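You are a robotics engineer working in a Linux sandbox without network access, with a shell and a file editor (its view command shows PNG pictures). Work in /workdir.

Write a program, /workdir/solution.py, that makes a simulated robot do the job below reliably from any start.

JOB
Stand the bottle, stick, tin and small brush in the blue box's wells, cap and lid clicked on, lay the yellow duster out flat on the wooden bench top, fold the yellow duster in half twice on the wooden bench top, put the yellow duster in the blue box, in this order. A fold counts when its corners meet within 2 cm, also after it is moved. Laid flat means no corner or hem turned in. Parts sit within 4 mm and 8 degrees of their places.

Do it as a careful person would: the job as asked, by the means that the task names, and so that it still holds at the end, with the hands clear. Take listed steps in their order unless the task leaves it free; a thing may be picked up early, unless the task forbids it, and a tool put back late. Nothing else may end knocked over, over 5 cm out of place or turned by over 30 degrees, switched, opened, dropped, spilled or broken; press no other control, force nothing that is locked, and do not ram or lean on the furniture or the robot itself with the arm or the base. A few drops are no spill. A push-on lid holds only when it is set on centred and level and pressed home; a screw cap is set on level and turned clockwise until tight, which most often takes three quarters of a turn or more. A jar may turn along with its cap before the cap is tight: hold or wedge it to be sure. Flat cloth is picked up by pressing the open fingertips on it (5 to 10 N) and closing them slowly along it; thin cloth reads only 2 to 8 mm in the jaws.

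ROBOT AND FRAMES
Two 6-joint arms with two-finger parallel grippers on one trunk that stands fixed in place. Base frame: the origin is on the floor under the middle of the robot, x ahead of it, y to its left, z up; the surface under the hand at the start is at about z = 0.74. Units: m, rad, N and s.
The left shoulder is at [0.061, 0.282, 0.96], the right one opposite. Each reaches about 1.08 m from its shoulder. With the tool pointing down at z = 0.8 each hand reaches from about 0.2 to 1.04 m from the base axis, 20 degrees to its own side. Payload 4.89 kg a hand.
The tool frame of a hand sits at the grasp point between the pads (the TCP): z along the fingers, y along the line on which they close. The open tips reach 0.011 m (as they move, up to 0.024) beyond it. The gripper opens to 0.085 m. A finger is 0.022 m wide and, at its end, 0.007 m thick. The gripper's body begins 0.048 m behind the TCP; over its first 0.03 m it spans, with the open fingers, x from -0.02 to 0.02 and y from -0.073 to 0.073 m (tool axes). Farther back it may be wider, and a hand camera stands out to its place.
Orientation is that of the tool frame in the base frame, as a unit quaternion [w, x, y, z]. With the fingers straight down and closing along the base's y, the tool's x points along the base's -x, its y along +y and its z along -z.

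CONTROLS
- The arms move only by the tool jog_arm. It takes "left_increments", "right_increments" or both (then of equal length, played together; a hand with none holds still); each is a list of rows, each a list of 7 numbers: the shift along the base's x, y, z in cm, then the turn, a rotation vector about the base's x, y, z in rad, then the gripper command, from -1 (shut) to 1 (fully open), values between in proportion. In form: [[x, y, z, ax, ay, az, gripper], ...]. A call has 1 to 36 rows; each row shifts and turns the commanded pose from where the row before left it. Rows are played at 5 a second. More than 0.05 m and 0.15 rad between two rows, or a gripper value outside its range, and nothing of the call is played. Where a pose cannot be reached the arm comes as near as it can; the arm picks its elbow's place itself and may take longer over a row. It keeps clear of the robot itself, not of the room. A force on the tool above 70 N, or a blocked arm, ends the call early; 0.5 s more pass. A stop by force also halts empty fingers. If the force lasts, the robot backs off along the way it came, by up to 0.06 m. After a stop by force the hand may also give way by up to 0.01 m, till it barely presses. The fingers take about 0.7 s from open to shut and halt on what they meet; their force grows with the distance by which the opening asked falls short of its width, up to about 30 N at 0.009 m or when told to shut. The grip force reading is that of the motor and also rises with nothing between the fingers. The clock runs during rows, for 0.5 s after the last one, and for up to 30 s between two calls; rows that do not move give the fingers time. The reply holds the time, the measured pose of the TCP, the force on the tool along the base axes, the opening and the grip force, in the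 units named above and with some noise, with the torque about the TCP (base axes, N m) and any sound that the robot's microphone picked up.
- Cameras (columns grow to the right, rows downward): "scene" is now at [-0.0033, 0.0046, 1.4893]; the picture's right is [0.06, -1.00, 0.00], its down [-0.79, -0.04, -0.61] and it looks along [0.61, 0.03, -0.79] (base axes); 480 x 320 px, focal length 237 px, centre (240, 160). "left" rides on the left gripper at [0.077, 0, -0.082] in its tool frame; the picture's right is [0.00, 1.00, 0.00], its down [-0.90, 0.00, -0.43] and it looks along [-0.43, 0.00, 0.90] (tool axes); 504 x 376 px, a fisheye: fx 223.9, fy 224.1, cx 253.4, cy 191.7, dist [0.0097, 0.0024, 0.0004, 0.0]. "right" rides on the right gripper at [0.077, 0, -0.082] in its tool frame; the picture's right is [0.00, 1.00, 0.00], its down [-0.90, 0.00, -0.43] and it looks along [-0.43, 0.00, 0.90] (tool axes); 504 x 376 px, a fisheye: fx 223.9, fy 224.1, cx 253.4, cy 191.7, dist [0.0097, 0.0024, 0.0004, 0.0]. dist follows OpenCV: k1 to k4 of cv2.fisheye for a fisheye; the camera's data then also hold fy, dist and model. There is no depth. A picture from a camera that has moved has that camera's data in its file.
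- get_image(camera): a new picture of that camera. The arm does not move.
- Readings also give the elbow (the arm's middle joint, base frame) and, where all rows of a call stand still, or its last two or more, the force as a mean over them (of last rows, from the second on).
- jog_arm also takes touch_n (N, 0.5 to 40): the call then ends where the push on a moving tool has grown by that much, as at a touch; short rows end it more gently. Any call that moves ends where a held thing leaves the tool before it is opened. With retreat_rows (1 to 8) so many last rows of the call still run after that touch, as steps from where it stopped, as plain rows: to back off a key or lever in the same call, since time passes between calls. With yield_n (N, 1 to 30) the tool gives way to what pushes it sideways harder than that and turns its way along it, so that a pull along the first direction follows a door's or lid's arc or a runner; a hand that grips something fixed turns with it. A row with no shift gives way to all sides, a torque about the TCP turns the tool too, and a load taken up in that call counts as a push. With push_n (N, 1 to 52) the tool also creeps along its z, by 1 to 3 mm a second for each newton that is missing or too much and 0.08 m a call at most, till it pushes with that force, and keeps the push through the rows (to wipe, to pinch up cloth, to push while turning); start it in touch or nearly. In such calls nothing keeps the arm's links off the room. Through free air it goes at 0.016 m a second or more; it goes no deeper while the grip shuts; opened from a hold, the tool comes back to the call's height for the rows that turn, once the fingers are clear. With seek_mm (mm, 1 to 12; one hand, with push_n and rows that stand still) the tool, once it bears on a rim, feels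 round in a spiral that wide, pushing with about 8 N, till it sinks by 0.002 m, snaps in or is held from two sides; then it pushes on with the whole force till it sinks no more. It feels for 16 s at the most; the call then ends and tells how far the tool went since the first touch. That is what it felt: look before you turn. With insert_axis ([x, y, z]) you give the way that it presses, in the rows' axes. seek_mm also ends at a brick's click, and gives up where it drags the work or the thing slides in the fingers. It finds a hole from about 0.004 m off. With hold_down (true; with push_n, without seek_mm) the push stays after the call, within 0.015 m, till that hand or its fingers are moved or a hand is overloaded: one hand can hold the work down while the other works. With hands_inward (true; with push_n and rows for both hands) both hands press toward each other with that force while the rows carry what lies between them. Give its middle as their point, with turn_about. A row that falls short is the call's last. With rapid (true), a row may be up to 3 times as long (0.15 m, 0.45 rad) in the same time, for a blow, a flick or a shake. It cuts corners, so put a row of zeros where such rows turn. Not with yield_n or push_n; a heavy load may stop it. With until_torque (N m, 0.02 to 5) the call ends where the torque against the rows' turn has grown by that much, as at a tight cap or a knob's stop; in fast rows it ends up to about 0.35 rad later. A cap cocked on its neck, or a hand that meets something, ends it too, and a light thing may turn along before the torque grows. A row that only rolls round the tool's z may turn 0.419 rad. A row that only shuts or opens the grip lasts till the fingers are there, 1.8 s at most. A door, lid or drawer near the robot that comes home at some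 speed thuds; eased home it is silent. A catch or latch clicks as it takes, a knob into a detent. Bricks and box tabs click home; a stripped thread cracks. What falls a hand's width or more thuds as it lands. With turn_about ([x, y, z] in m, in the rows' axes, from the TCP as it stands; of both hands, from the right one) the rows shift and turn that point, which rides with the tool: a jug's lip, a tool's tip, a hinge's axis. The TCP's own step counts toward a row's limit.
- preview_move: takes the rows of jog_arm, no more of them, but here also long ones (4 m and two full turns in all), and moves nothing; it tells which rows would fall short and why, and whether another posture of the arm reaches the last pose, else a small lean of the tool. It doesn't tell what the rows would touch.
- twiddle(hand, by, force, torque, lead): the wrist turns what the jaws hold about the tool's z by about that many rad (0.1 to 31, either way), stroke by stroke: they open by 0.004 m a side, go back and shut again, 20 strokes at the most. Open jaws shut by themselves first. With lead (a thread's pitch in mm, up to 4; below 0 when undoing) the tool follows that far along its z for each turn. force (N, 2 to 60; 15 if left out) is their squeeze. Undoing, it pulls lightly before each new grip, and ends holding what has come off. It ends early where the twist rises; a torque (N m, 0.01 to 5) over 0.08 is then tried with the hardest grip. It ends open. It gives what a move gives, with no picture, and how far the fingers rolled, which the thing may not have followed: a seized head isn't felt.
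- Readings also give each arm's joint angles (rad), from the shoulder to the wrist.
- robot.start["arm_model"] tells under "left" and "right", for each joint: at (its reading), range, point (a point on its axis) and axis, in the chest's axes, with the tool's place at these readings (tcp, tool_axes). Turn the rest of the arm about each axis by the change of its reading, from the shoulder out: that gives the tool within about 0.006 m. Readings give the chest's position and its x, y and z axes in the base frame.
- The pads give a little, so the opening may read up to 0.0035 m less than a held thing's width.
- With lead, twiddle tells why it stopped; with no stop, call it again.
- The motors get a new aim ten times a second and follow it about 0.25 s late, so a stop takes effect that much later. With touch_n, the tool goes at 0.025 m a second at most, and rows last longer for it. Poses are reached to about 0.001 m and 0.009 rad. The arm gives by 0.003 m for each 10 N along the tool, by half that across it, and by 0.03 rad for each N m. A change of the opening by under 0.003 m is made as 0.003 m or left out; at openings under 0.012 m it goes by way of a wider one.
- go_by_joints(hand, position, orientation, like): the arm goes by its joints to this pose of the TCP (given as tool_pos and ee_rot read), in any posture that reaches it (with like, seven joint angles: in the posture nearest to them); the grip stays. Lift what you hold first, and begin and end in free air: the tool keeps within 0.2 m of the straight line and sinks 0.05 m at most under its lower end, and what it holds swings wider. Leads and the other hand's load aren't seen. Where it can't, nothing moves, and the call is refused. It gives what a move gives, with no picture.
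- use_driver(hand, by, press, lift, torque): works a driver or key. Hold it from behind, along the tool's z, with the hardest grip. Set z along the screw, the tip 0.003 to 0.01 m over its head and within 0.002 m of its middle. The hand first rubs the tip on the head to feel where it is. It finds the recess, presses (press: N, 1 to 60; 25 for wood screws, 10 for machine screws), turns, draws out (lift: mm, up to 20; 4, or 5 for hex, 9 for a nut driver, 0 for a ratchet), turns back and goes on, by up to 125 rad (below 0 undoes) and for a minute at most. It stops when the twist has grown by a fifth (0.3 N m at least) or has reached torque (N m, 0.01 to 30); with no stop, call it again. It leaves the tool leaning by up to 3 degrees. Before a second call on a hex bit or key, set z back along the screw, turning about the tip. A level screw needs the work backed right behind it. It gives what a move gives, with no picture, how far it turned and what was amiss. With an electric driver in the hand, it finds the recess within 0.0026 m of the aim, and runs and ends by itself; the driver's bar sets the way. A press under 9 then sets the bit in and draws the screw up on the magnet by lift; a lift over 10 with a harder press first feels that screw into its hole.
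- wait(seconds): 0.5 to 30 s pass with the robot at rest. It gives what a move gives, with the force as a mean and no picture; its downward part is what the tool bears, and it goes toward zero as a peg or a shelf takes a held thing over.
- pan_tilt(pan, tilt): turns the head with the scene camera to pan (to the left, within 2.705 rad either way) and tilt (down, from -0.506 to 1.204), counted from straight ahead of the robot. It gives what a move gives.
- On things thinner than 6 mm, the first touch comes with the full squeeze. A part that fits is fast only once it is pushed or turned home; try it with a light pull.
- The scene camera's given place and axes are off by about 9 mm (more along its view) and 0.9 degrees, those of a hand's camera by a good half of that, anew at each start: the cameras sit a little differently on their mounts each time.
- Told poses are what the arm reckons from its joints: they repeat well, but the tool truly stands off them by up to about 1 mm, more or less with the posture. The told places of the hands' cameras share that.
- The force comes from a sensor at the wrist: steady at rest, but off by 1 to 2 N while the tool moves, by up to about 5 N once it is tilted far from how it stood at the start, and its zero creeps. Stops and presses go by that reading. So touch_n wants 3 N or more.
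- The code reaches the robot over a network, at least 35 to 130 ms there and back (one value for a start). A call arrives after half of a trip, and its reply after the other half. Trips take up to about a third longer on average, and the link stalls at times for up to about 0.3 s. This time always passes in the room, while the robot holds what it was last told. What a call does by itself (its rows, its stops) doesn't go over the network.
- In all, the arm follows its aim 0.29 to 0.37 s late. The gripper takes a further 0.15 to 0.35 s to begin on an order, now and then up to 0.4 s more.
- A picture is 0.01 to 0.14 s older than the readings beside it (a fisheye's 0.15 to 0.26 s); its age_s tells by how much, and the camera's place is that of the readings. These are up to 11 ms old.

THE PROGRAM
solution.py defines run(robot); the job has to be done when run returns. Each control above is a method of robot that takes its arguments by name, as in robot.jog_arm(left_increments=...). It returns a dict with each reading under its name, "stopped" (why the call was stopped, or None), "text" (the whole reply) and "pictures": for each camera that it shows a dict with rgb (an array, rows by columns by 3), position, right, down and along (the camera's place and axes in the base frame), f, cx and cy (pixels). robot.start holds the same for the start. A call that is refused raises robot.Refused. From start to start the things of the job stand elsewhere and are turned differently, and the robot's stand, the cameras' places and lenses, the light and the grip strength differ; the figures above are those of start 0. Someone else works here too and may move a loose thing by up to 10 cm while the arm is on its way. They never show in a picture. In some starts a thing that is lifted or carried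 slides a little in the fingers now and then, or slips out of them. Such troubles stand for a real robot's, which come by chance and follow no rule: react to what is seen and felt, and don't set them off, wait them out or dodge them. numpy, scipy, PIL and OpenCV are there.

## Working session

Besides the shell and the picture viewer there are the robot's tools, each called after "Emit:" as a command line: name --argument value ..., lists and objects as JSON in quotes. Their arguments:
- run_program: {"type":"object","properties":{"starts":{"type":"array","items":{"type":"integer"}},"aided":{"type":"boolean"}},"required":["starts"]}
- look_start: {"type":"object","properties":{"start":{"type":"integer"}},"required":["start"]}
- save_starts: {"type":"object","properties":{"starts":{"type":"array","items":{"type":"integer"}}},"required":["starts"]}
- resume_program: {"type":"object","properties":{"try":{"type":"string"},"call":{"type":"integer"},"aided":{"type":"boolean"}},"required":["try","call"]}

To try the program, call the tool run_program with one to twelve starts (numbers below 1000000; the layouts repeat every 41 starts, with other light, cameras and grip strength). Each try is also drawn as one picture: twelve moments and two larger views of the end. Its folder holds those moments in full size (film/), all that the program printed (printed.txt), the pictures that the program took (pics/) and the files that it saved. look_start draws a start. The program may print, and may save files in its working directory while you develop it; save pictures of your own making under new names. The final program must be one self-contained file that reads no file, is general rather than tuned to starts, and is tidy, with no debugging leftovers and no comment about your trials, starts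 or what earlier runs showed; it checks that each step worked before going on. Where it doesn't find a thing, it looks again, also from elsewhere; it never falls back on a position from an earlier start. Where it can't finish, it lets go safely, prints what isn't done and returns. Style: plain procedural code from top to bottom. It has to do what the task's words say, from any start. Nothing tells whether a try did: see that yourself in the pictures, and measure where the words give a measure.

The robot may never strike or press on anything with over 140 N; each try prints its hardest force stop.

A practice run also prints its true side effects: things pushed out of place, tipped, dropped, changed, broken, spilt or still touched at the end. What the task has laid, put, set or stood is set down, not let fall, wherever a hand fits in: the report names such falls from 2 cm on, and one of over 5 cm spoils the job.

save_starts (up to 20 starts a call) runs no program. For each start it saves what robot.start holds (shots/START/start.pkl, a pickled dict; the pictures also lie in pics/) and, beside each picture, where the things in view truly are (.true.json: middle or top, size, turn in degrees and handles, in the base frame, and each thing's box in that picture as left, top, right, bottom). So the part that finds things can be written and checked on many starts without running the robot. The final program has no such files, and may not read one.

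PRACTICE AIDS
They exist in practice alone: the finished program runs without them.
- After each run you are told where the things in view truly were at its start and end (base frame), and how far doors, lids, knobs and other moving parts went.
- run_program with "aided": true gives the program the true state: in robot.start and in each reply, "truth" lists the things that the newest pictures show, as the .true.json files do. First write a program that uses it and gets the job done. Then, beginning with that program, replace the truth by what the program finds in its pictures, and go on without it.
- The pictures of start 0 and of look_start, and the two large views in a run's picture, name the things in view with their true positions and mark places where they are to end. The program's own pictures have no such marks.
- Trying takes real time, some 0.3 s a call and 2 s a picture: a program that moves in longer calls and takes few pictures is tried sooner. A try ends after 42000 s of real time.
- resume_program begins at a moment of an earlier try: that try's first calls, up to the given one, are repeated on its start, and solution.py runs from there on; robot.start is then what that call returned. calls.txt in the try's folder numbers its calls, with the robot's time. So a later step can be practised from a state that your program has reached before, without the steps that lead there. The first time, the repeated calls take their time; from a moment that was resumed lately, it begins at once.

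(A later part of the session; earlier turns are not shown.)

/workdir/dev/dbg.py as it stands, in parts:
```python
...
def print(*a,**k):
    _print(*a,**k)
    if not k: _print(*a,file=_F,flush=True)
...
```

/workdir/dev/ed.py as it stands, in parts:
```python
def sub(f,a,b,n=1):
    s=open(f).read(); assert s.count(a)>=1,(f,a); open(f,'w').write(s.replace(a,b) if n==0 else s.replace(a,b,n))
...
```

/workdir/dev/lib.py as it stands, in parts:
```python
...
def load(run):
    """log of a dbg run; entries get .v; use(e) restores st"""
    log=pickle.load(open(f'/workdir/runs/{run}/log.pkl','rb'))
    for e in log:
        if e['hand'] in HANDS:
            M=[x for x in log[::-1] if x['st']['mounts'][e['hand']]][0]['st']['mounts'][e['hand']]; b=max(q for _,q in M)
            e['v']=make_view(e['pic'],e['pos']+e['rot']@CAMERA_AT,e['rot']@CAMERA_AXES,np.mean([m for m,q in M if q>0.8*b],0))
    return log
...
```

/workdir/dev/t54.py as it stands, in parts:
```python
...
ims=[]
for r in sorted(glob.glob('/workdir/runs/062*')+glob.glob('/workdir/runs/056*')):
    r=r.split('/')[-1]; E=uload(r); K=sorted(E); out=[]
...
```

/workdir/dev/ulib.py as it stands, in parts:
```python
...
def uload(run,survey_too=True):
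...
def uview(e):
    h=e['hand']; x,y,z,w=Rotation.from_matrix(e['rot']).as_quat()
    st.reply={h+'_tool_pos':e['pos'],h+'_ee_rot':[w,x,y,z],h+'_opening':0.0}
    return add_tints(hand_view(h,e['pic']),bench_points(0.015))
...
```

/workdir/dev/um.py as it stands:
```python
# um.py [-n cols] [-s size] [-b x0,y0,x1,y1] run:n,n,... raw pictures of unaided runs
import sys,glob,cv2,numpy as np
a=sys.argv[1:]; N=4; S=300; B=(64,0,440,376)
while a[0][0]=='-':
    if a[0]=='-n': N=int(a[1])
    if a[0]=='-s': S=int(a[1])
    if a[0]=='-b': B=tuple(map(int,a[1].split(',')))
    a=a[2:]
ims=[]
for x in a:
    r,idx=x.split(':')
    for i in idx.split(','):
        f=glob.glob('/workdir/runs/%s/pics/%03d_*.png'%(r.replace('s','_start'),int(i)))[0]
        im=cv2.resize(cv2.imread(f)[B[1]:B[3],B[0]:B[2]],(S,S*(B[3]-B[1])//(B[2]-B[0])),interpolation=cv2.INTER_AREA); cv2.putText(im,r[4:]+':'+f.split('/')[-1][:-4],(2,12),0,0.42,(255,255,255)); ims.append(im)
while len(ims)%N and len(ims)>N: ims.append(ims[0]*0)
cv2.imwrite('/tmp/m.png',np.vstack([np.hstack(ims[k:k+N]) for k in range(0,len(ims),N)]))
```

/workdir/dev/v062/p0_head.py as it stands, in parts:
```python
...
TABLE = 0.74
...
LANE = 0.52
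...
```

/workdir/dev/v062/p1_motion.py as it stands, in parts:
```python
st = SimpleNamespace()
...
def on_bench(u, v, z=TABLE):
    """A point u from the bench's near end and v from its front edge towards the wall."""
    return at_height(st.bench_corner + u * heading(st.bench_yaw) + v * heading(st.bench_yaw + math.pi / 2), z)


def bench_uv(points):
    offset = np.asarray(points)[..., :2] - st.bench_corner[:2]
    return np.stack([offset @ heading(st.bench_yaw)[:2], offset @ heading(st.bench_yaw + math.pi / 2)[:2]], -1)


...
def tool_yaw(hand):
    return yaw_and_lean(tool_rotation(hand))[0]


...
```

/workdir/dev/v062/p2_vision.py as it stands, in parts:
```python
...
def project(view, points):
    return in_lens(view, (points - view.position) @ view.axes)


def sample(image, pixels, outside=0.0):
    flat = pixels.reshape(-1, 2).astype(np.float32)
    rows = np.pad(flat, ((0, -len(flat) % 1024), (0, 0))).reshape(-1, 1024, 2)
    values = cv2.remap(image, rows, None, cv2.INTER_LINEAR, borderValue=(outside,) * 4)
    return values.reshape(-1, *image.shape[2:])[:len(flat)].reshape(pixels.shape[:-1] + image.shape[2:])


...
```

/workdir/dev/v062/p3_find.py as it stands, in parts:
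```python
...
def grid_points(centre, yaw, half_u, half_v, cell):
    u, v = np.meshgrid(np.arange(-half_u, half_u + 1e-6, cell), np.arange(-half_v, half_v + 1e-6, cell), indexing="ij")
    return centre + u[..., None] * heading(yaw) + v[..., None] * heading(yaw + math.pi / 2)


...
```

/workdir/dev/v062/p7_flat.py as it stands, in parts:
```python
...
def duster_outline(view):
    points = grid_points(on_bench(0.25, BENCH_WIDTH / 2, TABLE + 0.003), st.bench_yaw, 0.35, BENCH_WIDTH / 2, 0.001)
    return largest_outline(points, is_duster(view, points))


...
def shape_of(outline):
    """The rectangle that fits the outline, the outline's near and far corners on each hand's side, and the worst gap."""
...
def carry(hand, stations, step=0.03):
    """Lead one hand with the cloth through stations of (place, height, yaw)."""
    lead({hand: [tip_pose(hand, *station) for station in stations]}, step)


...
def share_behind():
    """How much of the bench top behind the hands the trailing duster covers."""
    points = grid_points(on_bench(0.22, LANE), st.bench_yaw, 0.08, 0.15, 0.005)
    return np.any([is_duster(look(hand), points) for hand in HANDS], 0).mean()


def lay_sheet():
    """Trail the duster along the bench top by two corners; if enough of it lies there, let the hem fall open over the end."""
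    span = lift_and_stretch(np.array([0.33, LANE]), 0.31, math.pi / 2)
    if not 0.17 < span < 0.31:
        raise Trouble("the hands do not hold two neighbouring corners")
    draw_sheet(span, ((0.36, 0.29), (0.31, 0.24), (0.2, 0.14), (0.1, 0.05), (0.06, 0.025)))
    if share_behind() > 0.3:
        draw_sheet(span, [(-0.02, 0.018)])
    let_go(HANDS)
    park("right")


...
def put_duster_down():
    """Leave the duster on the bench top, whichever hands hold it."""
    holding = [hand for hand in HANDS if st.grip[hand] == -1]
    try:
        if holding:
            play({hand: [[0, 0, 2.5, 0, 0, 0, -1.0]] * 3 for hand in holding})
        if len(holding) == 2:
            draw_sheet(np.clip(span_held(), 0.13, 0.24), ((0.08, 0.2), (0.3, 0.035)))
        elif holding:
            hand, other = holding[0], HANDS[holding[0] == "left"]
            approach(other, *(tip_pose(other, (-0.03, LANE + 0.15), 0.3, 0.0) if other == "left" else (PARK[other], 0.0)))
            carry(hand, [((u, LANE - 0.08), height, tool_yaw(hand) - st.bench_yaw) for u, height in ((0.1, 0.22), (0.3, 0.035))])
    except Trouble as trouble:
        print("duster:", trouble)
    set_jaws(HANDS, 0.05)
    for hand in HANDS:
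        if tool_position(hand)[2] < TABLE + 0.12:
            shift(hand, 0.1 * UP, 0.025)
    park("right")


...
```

View /tmp/m.png

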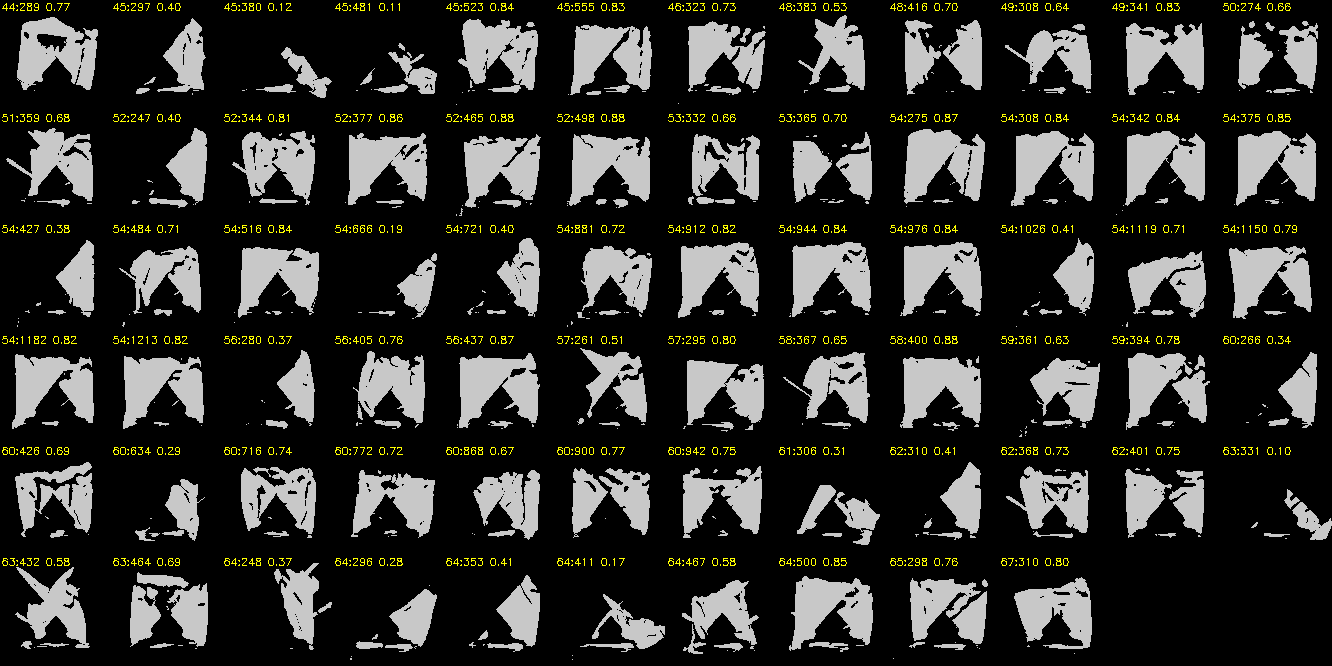

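```bash
cd /workdir/dev; python3 - <<'EOF'
from ed import *
sub('p7_flat.py','share_behind() > 0.3:','share_behind() > 0.47:')
sub('p7_flat.py','''carry(hand, [((u, LANE - 0.08), height, tool_yaw(hand) - st.bench_yaw) for u, height in ((0.1, 0.22), (0.3, 0.035))])''','''carry(hand, [((u, LANE - 0.08), height, 0.0) for u, height in ((0.1, 0.22), (0.3, 0.035))])''')
EOF
./build.sh; rm -f /tmp/m.png; python3 ushow.py -n 6 -s 250 -c 0.15,0.49,0.2 062s59:430,483,497,505,529,541 062s63:500,541,554,563,586,598; cp /tmp/m.png /tmp/m1.png;  python3 um.py -n 6 -s 250 062s59:514,516,519,521,529,554 062s63:571,573,576,578,586,611; python3 -c "
import cv2,numpy as np
cv2.imwrite('/tmp/m.png',np.vstack([cv2.imread('/tmp/m1.png'),cv2.imread('/tmp/m.png')]))"
```

```text
1963 ../solution.py
```

View /tmp/m.png

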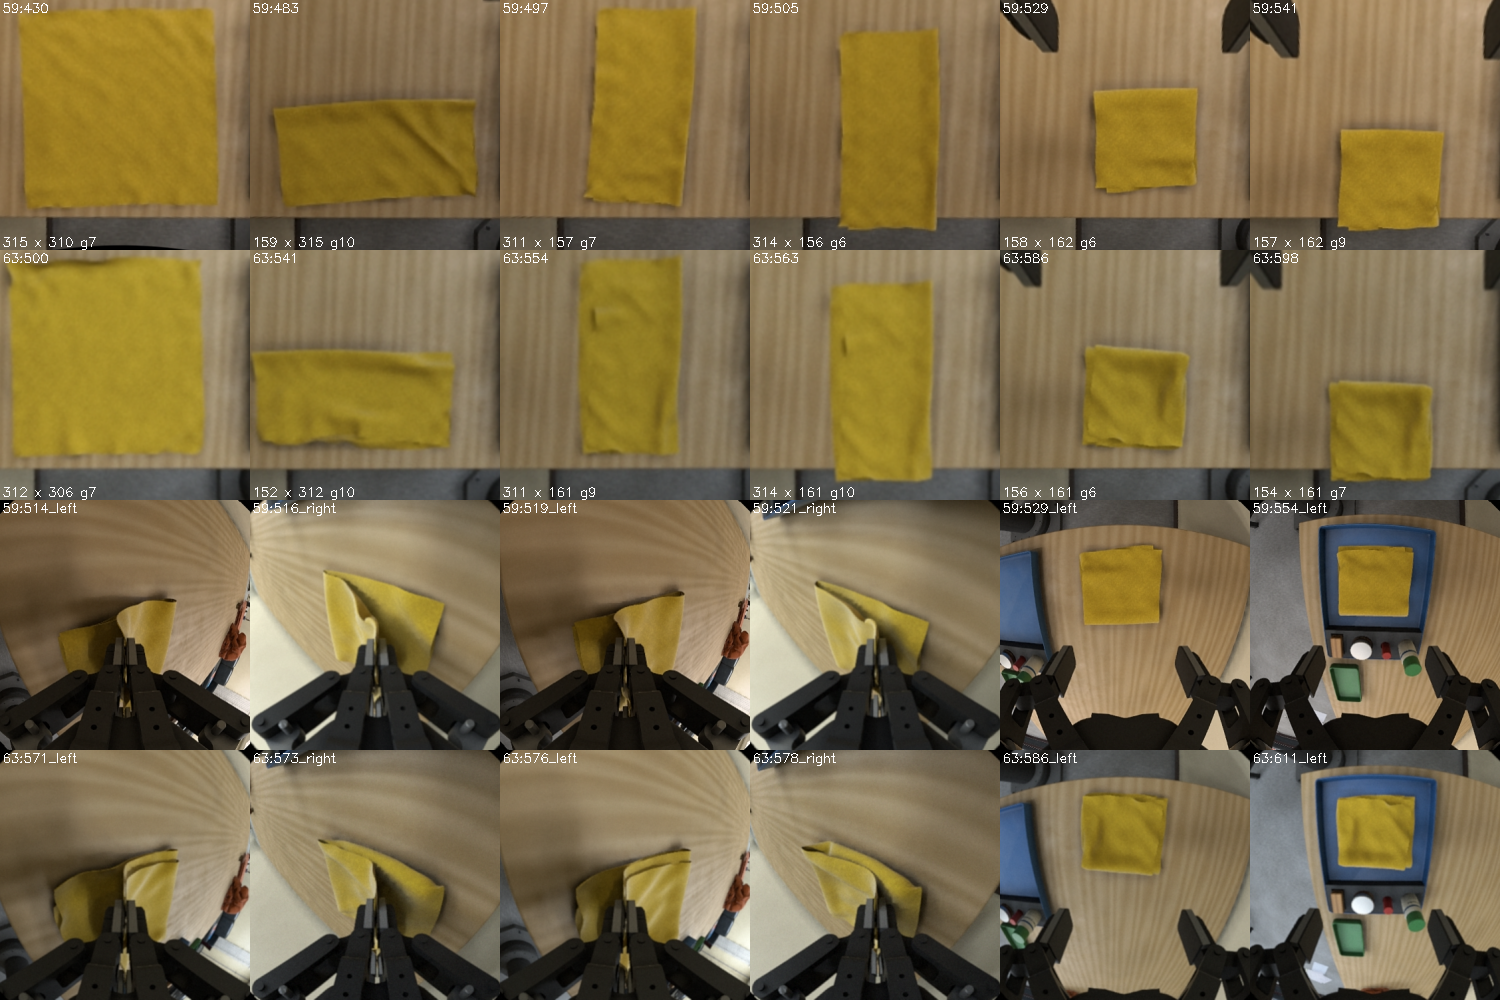

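```bash
cd /workdir/dev; rm -f /tmp/m.png; cat > t55.py <<'EOF'
from ulib import *
ims=[]
for r,idx in (('062_start59',(430,483,497,505,529,541,554)),('062_start63',(500,541,554,563,586,598,611))):
    E=uload(r)
    for k in idx:
        v=uview(E[k]); s=shape_of(duster_outline(v))
        for c in ([s.near['left'],s.near['right']] if k in (430,500,483,541) and not (r[-2:]=='59' and k==541) else [s.near['left'],s.far['left']] if k in (497,505,554,563) and not (r[-2:]=='59' and k==554) else [s.near['left']]):
            pts=grid_points(on_bench(*c,TABLE+0.003),st.bench_yaw,0.05,0.05,0.0005)
            im=np.clip(sample(v.rgb,project(v,pts))*1.3,0,255).astype(np.uint8)[:200,:200]; im=np.ascontiguousarray(im[::-1,::-1]); cv2.putText(im,'%s:%d'%(r[9:],k),(2,12),0,0.42,(255,255,255)); ims.append(im)
    while len(ims)%6: ims.append(ims[0]*0)
cv2.imwrite('/tmp/m.png',np.vstack([np.hstack(ims[k:k+6]) for k in range(0,len(ims),6)])[...,::-1])
EOF
python3 t55.py; python3 - <<'EOF'
import numpy as np,math
for s,c,C in ((59,(1.135,-0.308),[[0.563, 0.059, 0.751], [0.553, 0.065, 0.745], [0.555, 0.066, 0.746], [0.542, 0.053, 0.752]]),(63,(1.135,-0.308),[[0.527, 0.05, 0.75], [0.55, 0.045, 0.749], [0.546, 0.06, 0.75], [0.543, 0.064, 0.75]])):
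    a=-math.pi/4; A=np.array([[math.cos(a),math.sin(a)],[-math.sin(a),math.cos(a)]]); C=np.array(C)
    print(s,np.c_[((C[:,:2]-c)@A.T+[0.75,0.4])*1000,(C[:,2]-0.74)*1000].round().tolist())
EOF
```

```text
59 [[86.0, 255.0, 11.0], [75.0, 252.0, 5.0], [75.0, 254.0, 6.0], [75.0, 236.0, 12.0]]
63 [[67.0, 223.0, 10.0], [87.0, 236.0, 9.0], [73.0, 244.0, 10.0], [68.0, 244.0, 10.0]]
```

View /tmp/m.png

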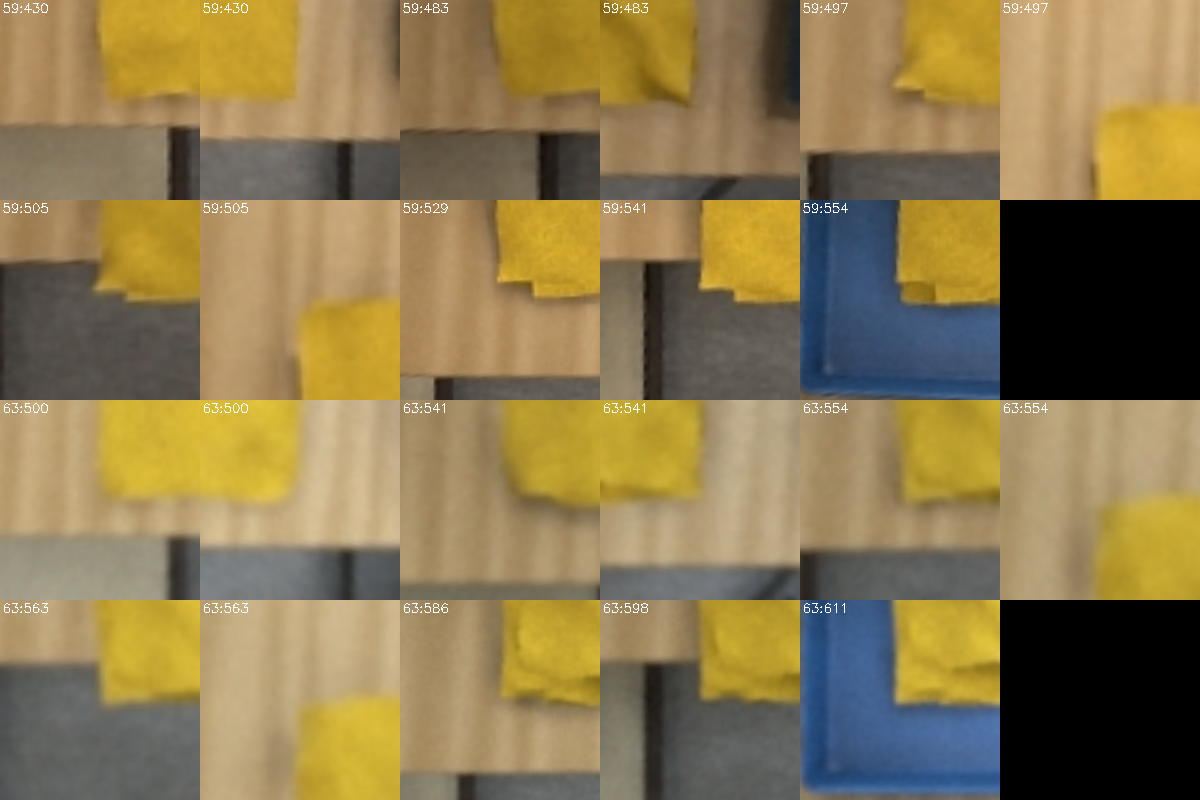

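```bash
cd /workdir/dev; rm -f /tmp/m.png; python3 um.py -n 5 -s 300 062s59:447,455,462,468,473,439,457,464,470,475 062s63:517,525,531,541,500,509,527,533,554,563
```

```text
(no output)
```

View /tmp/m.png

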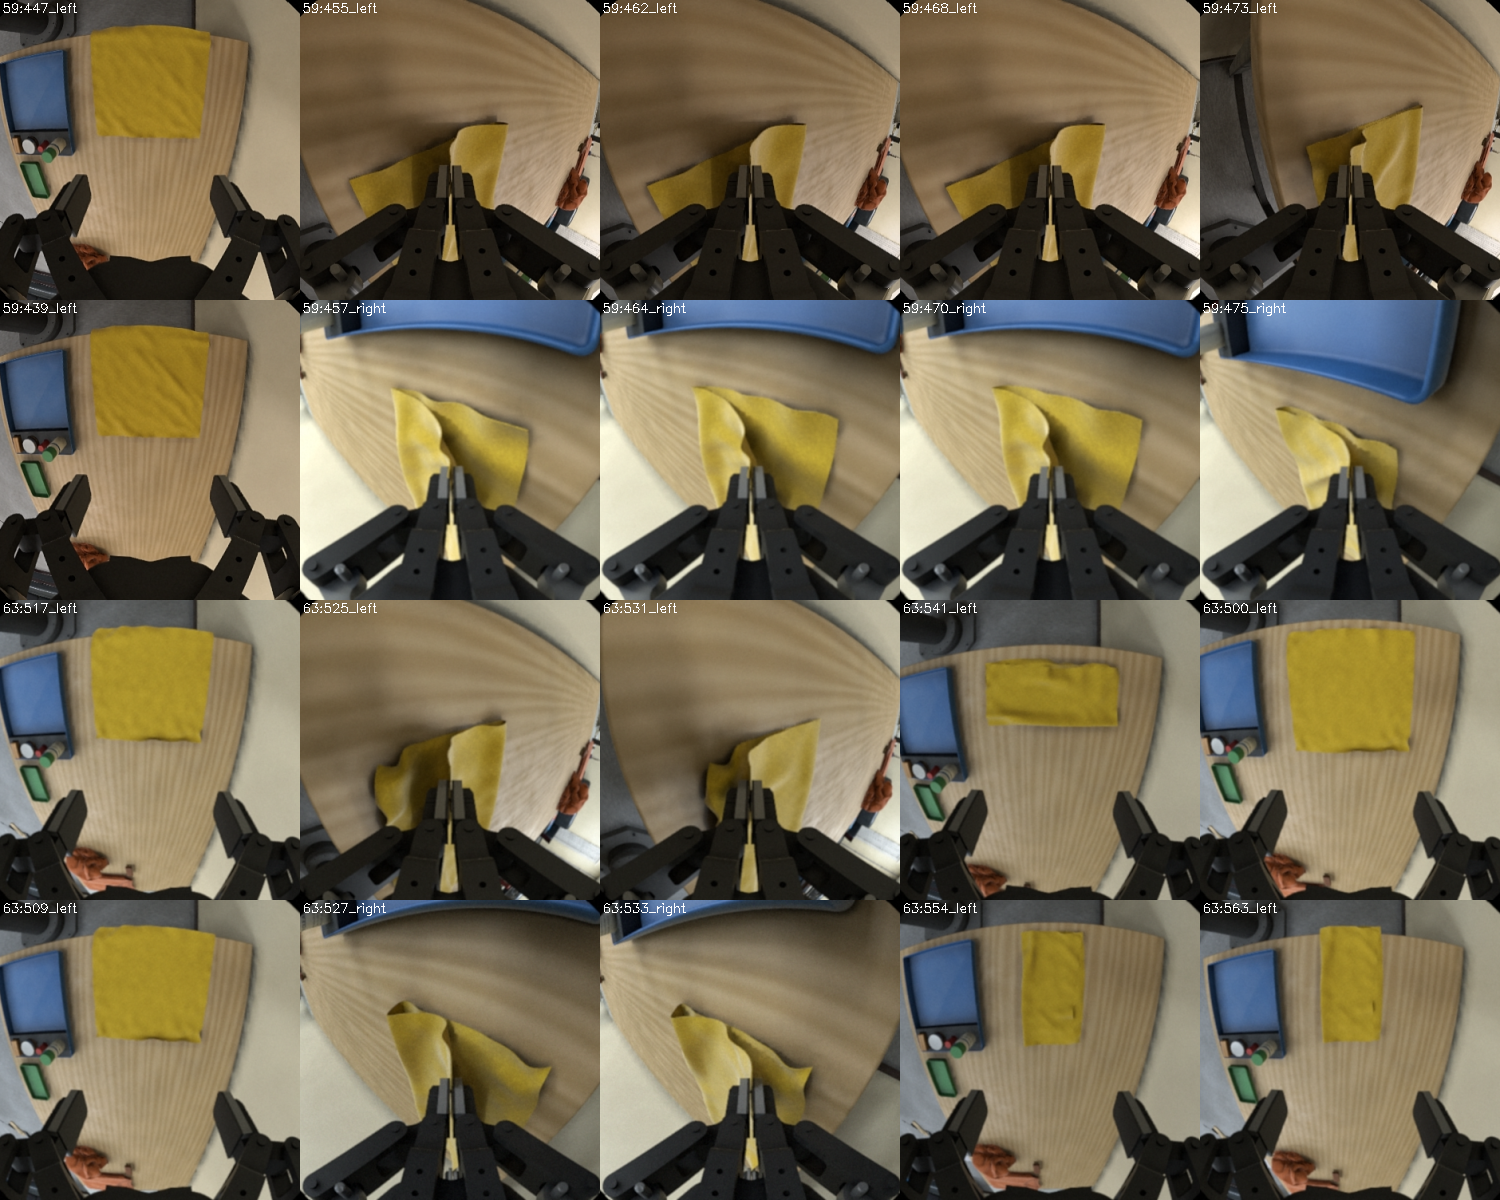

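```bash
cd /workdir/dev; grep -h "F1\|F2\|BOX" ../runs/055_*/printed.txt ../runs/051_*/printed.txt | paste - - - | cut -c1-150; cat > ustage.py <<'EOF'
# classify the overhead pictures of unaided runs; caches views in /tmp/stage_RUN.pkl
from ulib import *
def stages(r):
    f='/workdir/dev/cache/stage_%s.pkl'%r
    if os.path.exists(f):
        S,g=pickle.load(open(f,'rb')); vars(st).update(g); return S
    E=uload(r); K=[k for k in sorted(E) if k>150]; S=[]; 
    def held(k): return E[k]['rot'][2,2]>-0.9 and E[k]['pos'][2]<0.83 and bench_uv(E[k]['pos'])[0]<0.15 and bench_uv(E[k]['pos'])[1]>0.3
    i=0
    while i<len(K):
        if held(K[i]) and E[K[i]]['hand']=='left' and i+1<len(K) and K[i+1]-K[i]==2 and held(K[i+1]):
            j=i
            while j<len(K) and held(K[j]): j+=1
            if j<len(K):
                V=lambda k:(k,E[k],uview(E[k]))
                S.append(dict(before=V(K[i-1]),held=[V(k) for k in K[i:j]],after=V(K[j]),then=[V(k) for k in K[j+1:j+5]],prior=[V(k) for k in K[i-4:i-1]]))
            i=j
        else: i+=1
    for s in S:
        for key in s:
            for k,e,v in (s[key] if isinstance(s[key],list) else [s[key]]): e.pop('pic',None); v.rgb=np.uint8(v.rgb); v.tint=np.float16(v.tint)
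    os.makedirs('/workdir/dev/cache',exist_ok=True)
    pickle.dump((S,{k:getattr(st,k) for k in ('bench_corner','bench_yaw','box','box_yaw')}),open(f,'wb')); return S
def full(v): return SimpleNamespace(**{**vars(v),'rgb':np.float32(v.rgb),'tint':np.float32(v.tint),'likeness':{}})
if __name__=='__main__':
    for r in sorted(sum([glob.glob('/workdir/runs/%s*'%a) for a in sys.argv[1:]],[])):
        r=r.split('/')[-1]; out=[]
        for s in stages(r):
            try: b=shape_of(duster_outline(full(s['before'][2]))); a=shape_of(duster_outline(full(s['after'][2])))
            except Trouble: out.append('?'); continue
            out.append('%d(%d):%.0fx%.0f>%.0fx%.0f g%.0f'%(s['after'][0],len(s['held'])//2-1,*(1000*b.sides),*(1000*a.sides),1000*a.gap))
        print(r[9:],*out,flush=True)
EOF
python3 ustage.py 056 062; df -h /workdir | tail -1
```

```text
F1 pairs 6 8 seen 156 317 4	F2 spread 8 seen 162 159 4	F1 pairs 3 4 seen 156 316 4
F2 spread 5 seen 160 158 4	BOX spread 4 seen 156 157 4	F1 pairs 5 11 seen 156 315 4
F2 spread 11 seen 161 159 4	BOX spread 9 seen 157 156 3	F1 pairs 6 13 seen 157 319 7
F2 spread 33 seen 159 167 15	BOX spread 35 seen 156 166 13	F1 pairs 2 7 seen 156 316 3
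F2 spread 9 seen 161 159 4	BOX spread 8 seen 158 156 3	F1 pairs 5 8 seen 156 314 9
F2 spread 14 seen 160 158 5	BOX spread 12 seen 157 156 5	F1 pairs 6 10 seen 156 315 3
F2 spread 10 seen 160 158 4	BOX spread 10 seen 154 157 3	F1 pairs 2 5 seen 155 317 3
F2 spread 8 seen 161 160 4	BOX spread 8 seen 158 157 3	F1 pairs 4 9 seen 155 313 5
F2 spread 7 seen 162 158 3	BOX spread 8 seen 157 157 4	F1 pairs 5 11 seen 156 314 4
F2 spread 11 seen 160 159 5	BOX spread 12 seen 155 157 5	F1 pairs 4 7 seen 156 314 4
F2 spread 9 seen 161 160 3	BOX spread 9 seen 154 157 4	F1 pairs 1 3 seen 155 316 5
F2 spread 11 seen 162 160 3	BOX spread 6 seen 149 161 7	F1 pairs 8 9 seen 156 315 6
F2 spread 26 seen 155 157 23	F1 pairs 7 10 seen 156 313 7	F2 spread 9 seen 156 159 8
BOX spread 10 seen 147 156 5	F1 pairs 1 7 seen 157 317 6	F2 spread 7 seen 163 159 4
BOX spread 8 seen 149 158 7	F1 pairs 7 12 seen 157 316 7	F2 spread 17 seen 158 162 4
BOX spread 24 seen 153 160 4	F1 pairs 5 6 seen 155 314 6	F2 spread 25 seen 156 158 16
BOX spread 26 seen 155 157 14	F1 pairs 6 9 seen 156 313 7	F2 spread 28 seen 159 163 7
BOX spread 141 seen 159 164 11	F1 pairs 8 9 seen 155 314 6	F2 spread 12 seen 162 158 4
BOX spread 9 seen 153 160 6	F1 pairs 8 9 seen 154 313 5	F2 spread 12 seen 160 159 5
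BOX spread 28 seen 145 157 9	F1 pairs 5 6 seen 155 315 5	F2 spread 12 seen 158 157 13
BOX spread 12 seen 155 156 9		
44 354(3):310x308>157x314 g5 401(1):313x156>160x158 g5
45 606(1):312x306>156x314 g4 651(1):315x155>158x160 g6
46 375(1):303x306>154x316 g7 421(1):313x154>163x157 g4
47
48 467(1):311x309>156x317 g4 513(1):314x155>162x160 g4
49 393(1):311x308>156x316 g5 439(1):314x155>160x160 g5
50 327(1):305x306>156x315 g6 374(1):314x154>160x159 g4
51 411(1):310x306>156x315 g5 457(1):308x154>162x160 g4
52 428(1):310x307>155x314 g14 549(1):312x308>156x315 g3 594(1):310x156>161x160 g4
53 416(1):310x309>155x317 g3 462(1):314x155>160x159 g3
54 592(1):309x305>154x316 g18 1271(1):306x307>155x315 g5 1316(0):158x170>162x160 g3
55
56 512(2):311x309>157x314 g6 558(1):313x155>160x158 g4
57 347(1):309x307>157x314 g4 394(1):315x155>159x160 g5
58 461(1):309x308>155x314 g4 514(2):314x154>160x159 g3
59 483(3):310x308>159x315 g10 529(1):314x156>158x162 g6
60 477(1):305x303>156x314 g7 539(1):310x155>132x269 g73 833(1):307x306>167x313 g7 992(1):311x309>155x316 g5 1037(1):314x154>162x160 g5
61
62 452(1):311x309>156x316 g5 498(1):313x155>159x158 g4
63 541(1):308x308>152x312 g10 586(1):314x161>156x161 g6
64 568(1):304x309>154x316 g6 614(1):314x155>160x158 g3
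65 360(1):307x307>156x316 g6 407(1):314x154>159x158 g6
66
67 362(1):311x305>155x313 g8 408(1):312x155>161x160 g4
/dev/vda        252G   13G   69G  16% /
```

```bash
cd /workdir/dev; cat > t56.py <<'EOF'
from ustage import *
ims=[]
for r in sorted(glob.glob('/workdir/runs/056*')+glob.glob('/workdir/runs/062*')):
    r=r.split('/')[-1]; S=stages(r)
    if len(S)<2: continue
    o=[]
    for k,e,v in (S[-2]['after'],S[-1]['after'],S[-1]['then'][-1]):
        v=full(v); s=shape_of(duster_outline(v))
        P=grid_points(on_bench(*s.middle,TABLE+0.003),st.bench_yaw+s.yaw,*(s.sides/2-0.004),0.001)
        L=np.log(sample(v.rgb,project(v,P))[...,:2].mean(2)+8); D=cv2.GaussianBlur(L,(0,0),2)-cv2.GaussianBlur(L,(0,0),10)
        o.append('%.1fx%.1f g%.1f w%.0f'%(*(1000*s.sides),1000*s.gap,1000*np.percentile(np.abs(D),99)))
    P=grid_points(on_bench(*(s.near['left']+[0.02,-0.02]),TABLE+0.003),st.bench_yaw,0.035,0.035,0.0005)
    im=np.clip(sample(v.rgb,project(v,P))*1.3,0,255).astype(np.uint8); im=np.ascontiguousarray(im[::-1,::-1]); cv2.putText(im,r[9:],(2,12),0,0.42,(255,255,255)); ims.append(im)
    print(r[9:],' | '.join(o),flush=True)
while len(ims)%10: ims.append(ims[0]*0)
cv2.imwrite('/tmp/m.png',np.vstack([np.hstack(ims[k:k+10]) for k in range(0,len(ims),10)])[...,::-1])
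EOF
rm -f /tmp/m.png; python3 t56.py
```

```text
44 156.9x314.2 g4.8 w82 | 160.2x157.8 g4.9 w54 | 156.2x158.0 g3.9 w47
45 156.0x314.3 g4.2 w50 | 157.9x159.8 g6.2 w65 | 154.3x157.7 g4.8 w66
46 154.0x316.3 g7.4 w55 | 162.6x157.2 g3.9 w67 | 156.8x155.8 g2.6 w63
48 156.0x316.9 g4.0 w34 | 162.0x159.8 g3.9 w44 | 158.8x158.1 g2.8 w46
49 155.8x316.2 g4.8 w36 | 160.1x160.0 g4.5 w51 | 155.5x157.1 g3.3 w51
50 156.1x314.6 g5.6 w66 | 160.2x158.8 g3.8 w55 | 155.9x158.1 g3.8 w55
51 156.0x315.4 g5.0 w55 | 162.1x159.8 g4.0 w61 | 159.8x156.4 g3.8 w53
52 156.2x315.2 g2.8 w47 | 161.1x159.5 g4.4 w61 | 157.7x157.1 g4.0 w48
53 155.1x316.6 g3.5 w45 | 159.8x159.2 g3.3 w34 | 155.1x157.4 g3.1 w42
54 155.1x314.6 g5.3 w58 | 162.0x160.4 g3.4 w36 | 158.4x157.2 g3.8 w37
56 157.3x314.2 g5.7 w39 | 160.0x158.2 g4.4 w41 | 153.7x156.5 g2.7 w43
57 156.8x314.5 g3.6 w29 | 158.6x159.5 g4.7 w55 | 155.1x156.7 g5.3 w62
58 155.0x314.1 g4.4 w80 | 160.1x159.2 g3.4 w46 | 155.3x156.9 g3.2 w47
59 158.6x314.6 g9.8 w142 | 157.5x161.7 g6.4 w80 | 154.5x158.7 g3.1 w120
60 154.6x316.3 g4.8 w48 | 161.9x159.6 g5.2 w42 | 157.1x156.9 g2.6 w40
62 156.0x315.9 g4.5 w48 | 159.0x158.3 g4.1 w38 | 154.0x156.1 g2.7 w46
63 151.5x312.2 g10.1 w125 | 155.7x160.8 g6.3 w122 | 153.6x159.4 g6.4 w120
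64 153.8x315.9 g6.0 w83 | 160.0x158.2 g3.2 w62 | 154.9x156.5 g3.1 w56
65 156.1x315.9 g6.3 w63 | 159.1x158.1 g5.9 w87 | 154.8x156.3 g3.3 w54
67 155.4x313.5 g8.4 w70 | 161.1x159.6 g3.7 w76 | 159.8x158.3 g3.3 w50
```

View /tmp/m.png

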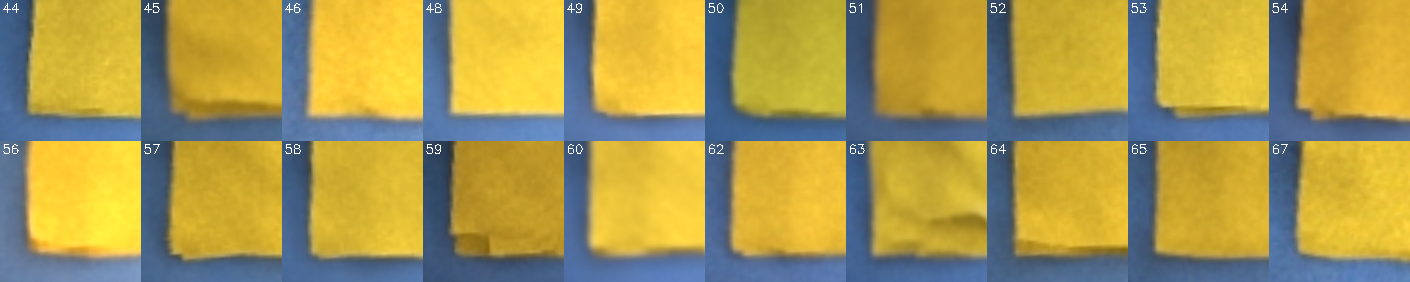

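```bash
cd /workdir/dev; cat p8_fold.py; cat t56.py
```

```text
# ---------------------------------------------------------------- folding the duster and putting it away

def pull(shape, near, lane):
    """Draw the duster, by the edge that leads, till it lies square in the lane with its near edge at this u."""
    length, along = shape.sides[0], heading(shape.yaw)[:2]
    way = math.copysign(length / 2 - 0.05, near + length / 2 - shape.middle[0])
    place = shape.middle + way * along
    slide(place, 0.0, [near + length / 2 + way, lane] - place, -shape.yaw)


def hang_over_end(shape, lane):
    """Slide the duster till its near edge hangs a little over the bench's end; returns its shape, as if it lay flat."""
    length = shape.sides[0]
    for _ in range(4):
        pull(shape, -OVERHANG, lane)
        shape = see_shape((length / 2, lane), max(shape.sides))
        drooping = np.array([max(0.0, length - shape.sides[0] - 0.003), 0.0])
        shape.middle, shape.sides = shape.middle - drooping / 2, shape.sides + drooping
        shape.near = {hand: shape.near[hand] - drooping for hand in HANDS}
        if all(abs(shape.near[hand][0] + OVERHANG) < 0.0075 for hand in HANDS):
            break
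    return shape


def edge_attitude(hand, tilt, turn=0.0):
    """Yaw and lean of a hand that holds the near edge, its fingers tilted about that edge away from the bench's end."""
    hanging = attitude(-SIDE[hand] * math.pi / 2, np.array([0.0, SPLAY[hand]]))
    return yaw_and_lean(Rotation.from_euler("yz", [-min(tilt, MOST_TILT[hand]), turn]) * hanging)


def edge_paths(places, stations, turn=0.0):
    """Paths for the hands that hold the near edge, through stations of (way beyond their places, height, tilt)."""
    return {hand: [tip_pose(hand, places[hand] + way * heading(turn)[:2], height, *edge_attitude(hand, tilt, turn))
                   for way, height, tilt in stations] for hand in HANDS}


def scoop_pose(hand, place, height, width):
    """The pose in which the lower finger's tip is at this height over a place."""
    yaw, lean = edge_attitude(hand, MOST_TILT[hand])
    yaw, lean = st.bench_yaw + yaw, bench_lean(lean)
    _, y, z = attitude(yaw, lean).as_matrix().T
    return on_bench(*place, TABLE + height) + width / 2 * y * np.sign(y[2]) - tip_length(width) * z, yaw, lean


def clamp_edge(shape):
    """Scoop the overhanging edge up and take it flat between the jaws, near its ends."""
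    width, across = 0.06, {hand: shape.near[hand][1] - SIDE[hand] * INSET for hand in HANDS}
    for hand in HANDS:
        st.grip[hand] = grip_command(width)
    lead(edge_paths({hand: np.array([0.0, across[hand] + 0.04 * SIDE[hand]]) for hand in HANDS}, [(-0.02, 0.17, 0.35)]), 0.045)
    for way, step in ((((-0.03, 0.04), (-0.028, -0.028), (-0.012, -0.028)), 0.025), (SCOOP, 0.008)):
        lead({hand: [scoop_pose(hand, (u, across[hand]), height, width) for u, height in way] for hand in HANDS}, step)
    rows = {}
    for hand in HANDS:
        widths = [width, 0.048, 0.036, 0.025, 0.014, 0.0]
        way = [tool_position(hand)] + [scoop_pose(hand, (SCOOP[-1][0], across[hand]), SCOOP[-1][1], w)[0] for w in widths[1:]]
        rows[hand] = [[*(100 * (b - a)), 0, 0, 0, grip_command(w)] for a, b, w in zip(way, way[1:], widths[1:])]
        rows[hand] += [[0.0] * 6 + [-1.0]] * 4
    play(rows)
    if not all(holds_cloth(hand) for hand in HANDS):
        raise Trouble("the jaws did not catch the duster's edge")


def slip_off(yaw, way, rise):
    """Open the jaws a little, and draw the fingers back and up from the edge that they held."""
    set_jaws(HANDS, 0.016)
    back = [*(-20 * way * heading(yaw)[:2]), 20 * rise, 0, 0, 0, grip_command(0.016)]
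    play({hand: still_rows(hand, 2) + [back] * 5 for hand in HANDS})
    lift_off(HANDS)
    park("right")


def see_corner(hand, near):
    """Where the hand's camera shows the corner of the duster that lies under its fingers."""
    view, outward = look(hand), np.array([-1, SIDE[hand]])
    points = grid_points(on_bench(*near, TABLE + 0.003), st.bench_yaw, 0.06, 0.06, 0.001)
    yellowness = sample(view.tint, project(view, points), np.nan)[..., 1]
    outline = largest_outline(points, yellowness > max(0.27, 0.45 * np.nanpercentile(yellowness, 90))) * outward
    tip = outline[np.argmax(outline.sum(1))]
    return np.percentile(outline[np.linalg.norm(outline - tip, axis=1) < 0.03], 90, axis=0) * outward


def check_folded(shape, length, width):
    if np.any(shape.sides > [length + 0.011, 1.025 * width + 0.006]) or min(shape.sides) < DUSTER / 2 - 0.009 or shape.gap > 0.012:
        raise Trouble("the corners of the folded duster do not meet")
    return shape


def drape(shape, starts):
    """Trail the held duster up over the bench's end and turn back over it; returns the corners of its free edge."""
    for stations in (DRAPE, DRAPE_AGAIN, DRAPE_AGAIN):
        lead(edge_paths(starts, stations), 0.022)
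        corners = {hand: see_corner(hand, (0.035, shape.near[hand][1])) for hand in HANDS}
        skew, pleat = corners["left"] - corners["right"] - shape.near["left"] + shape.near["right"]
        if abs(skew) < 0.02 and abs(pleat) < 0.014:
            break
    return corners


def fold(shape, lane, layers):
    """Fold the duster in half, by laying its near edge on the free one; returns its new shape."""
    shape = hang_over_end(shape, lane)
    clamp_edge(shape)
    st.folded, starts = True, {hand: tip_place(hand) for hand in HANDS}
    corners = drape(shape, starts)
    for way, height in ((0.016, 0.024), (0.0, 0.015)):
        if not way:
            corners = {hand: see_corner(hand, corners[hand]) for hand in HANDS}
        moves = {hand: corners[hand] - shape.near[hand] + LANDING[layers - 1][hand] for hand in HANDS}
        aside = np.mean([moves[hand][1] for hand in (HANDS if layers == 1 else ["left"])])
        lead(edge_paths({hand: starts[hand] + [moves[hand][0], aside] for hand in HANDS}, [(way, height, 0.7)]), 0.006)
    slip_off(st.bench_yaw, 0.03, 0.004)
    width = DUSTER / layers
    return check_folded(see_shape((0.035 + DUSTER / 4, lane), 0.8 * width), DUSTER / 2, width)


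def quarter_turn(shape, lane):
    """Turn the folded duster so that its right edge is the near one; returns its new shape."""
    middle = np.array([DUSTER / 2 + 0.025, lane])
    pull(shape, middle[0] - shape.sides[0] / 2, lane)
    slide(middle, 0.0, np.zeros(2), -math.pi / 2)
    return see_shape(middle, DUSTER)


def put_in_box(shape, lane):
    """Carry the folded duster by its open edge, and trail it into the box."""
    locate_box([look_at("left", st.box, 0.26, st.bench_yaw)])
    clamp_edge(hang_over_end(shape, lane))
    lifted = edge_paths({hand: tip_place(hand) for hand in HANDS}, ((0.01, 0.04, 0.9), (0.06, 0.12, 0.5), (0.1, 0.2, 0.3)))
    laid = edge_paths({hand: bench_uv(in_box(0.0, SIDE[hand] * span_held() / 2, 0.0)) for hand in HANDS},
                      INTO_BOX, st.box_yaw - st.bench_yaw)
    lead({hand: lifted[hand] + laid[hand] for hand in HANDS}, 0.02)
    slip_off(st.box_yaw, 0.018, 0.016)
    middle = bench_uv(in_box(-0.039, 0.0, 0.0))
    if flat_distance(check_folded(see_shape(middle, DUSTER / 2), DUSTER / 2, DUSTER / 2).middle, middle) > 0.032:
        raise Trouble("the duster does not lie within the box")


def pack_duster():
    """Lay the duster out, fold it twice and put it in the box; after a step that went wrong, start over."""
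    position, yaw, lean = scoop_pose("left", (0.0, LANE + DUSTER / 2), 0.0, 0.06)
    if arm_shape("left", position, attitude(yaw, lean))[0] < 0.25:
        raise Trouble("the left arm has no room between the bench's end and the wall to fold the duster")
    st.patches.pop("duster", None)
    lane = LANE - 0.04
    for _ in range(15):
        if st.reply["time_s"] > PATIENCE:
            break
        try:
            shape = fold(lay_out(), LANE, 1)
            shape = fold(quarter_turn(shape, lane), lane, 2)
            put_in_box(shape, lane)
            return
        except Trouble as trouble:
            print("duster:", trouble)
            put_duster_down()
    raise Trouble("the duster is not folded and in the box")
from ustage import *
ims=[]
for r in sorted(glob.glob('/workdir/runs/056*')+glob.glob('/workdir/runs/062*')):
    r=r.split('/')[-1]; S=stages(r)
    if len(S)<2: continue
    o=[]
    for k,e,v in (S[-2]['after'],S[-1]['after'],S[-1]['then'][-1]):
        v=full(v); s=shape_of(duster_outline(v))
        P=grid_points(on_bench(*s.middle,TABLE+0.003),st.bench_yaw+s.yaw,*(s.sides/2-0.004),0.001)
        L=np.log(sample(v.rgb,project(v,P))[...,:2].mean(2)+8); D=cv2.GaussianBlur(L,(0,0),2)-cv2.GaussianBlur(L,(0,0),10)
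        o.append('%.1fx%.1f g%.1f w%.0f'%(*(1000*s.sides),1000*s.gap,1000*np.percentile(np.abs(D),99)))
    P=grid_points(on_bench(*(s.near['left']+[0.02,-0.02]),TABLE+0.003),st.bench_yaw,0.035,0.035,0.0005)
    im=np.clip(sample(v.rgb,project(v,P))*1.3,0,255).astype(np.uint8); im=np.ascontiguousarray(im[::-1,::-1]); cv2.putText(im,r[9:],(2,12),0,0.42,(255,255,255)); ims.append(im)
    print(r[9:],' | '.join(o),flush=True)
while len(ims)%10: ims.append(ims[0]*0)
cv2.imwrite('/tmp/m.png',np.vstack([np.hstack(ims[k:k+10]) for k in range(0,len(ims),10)])[...,::-1])
```

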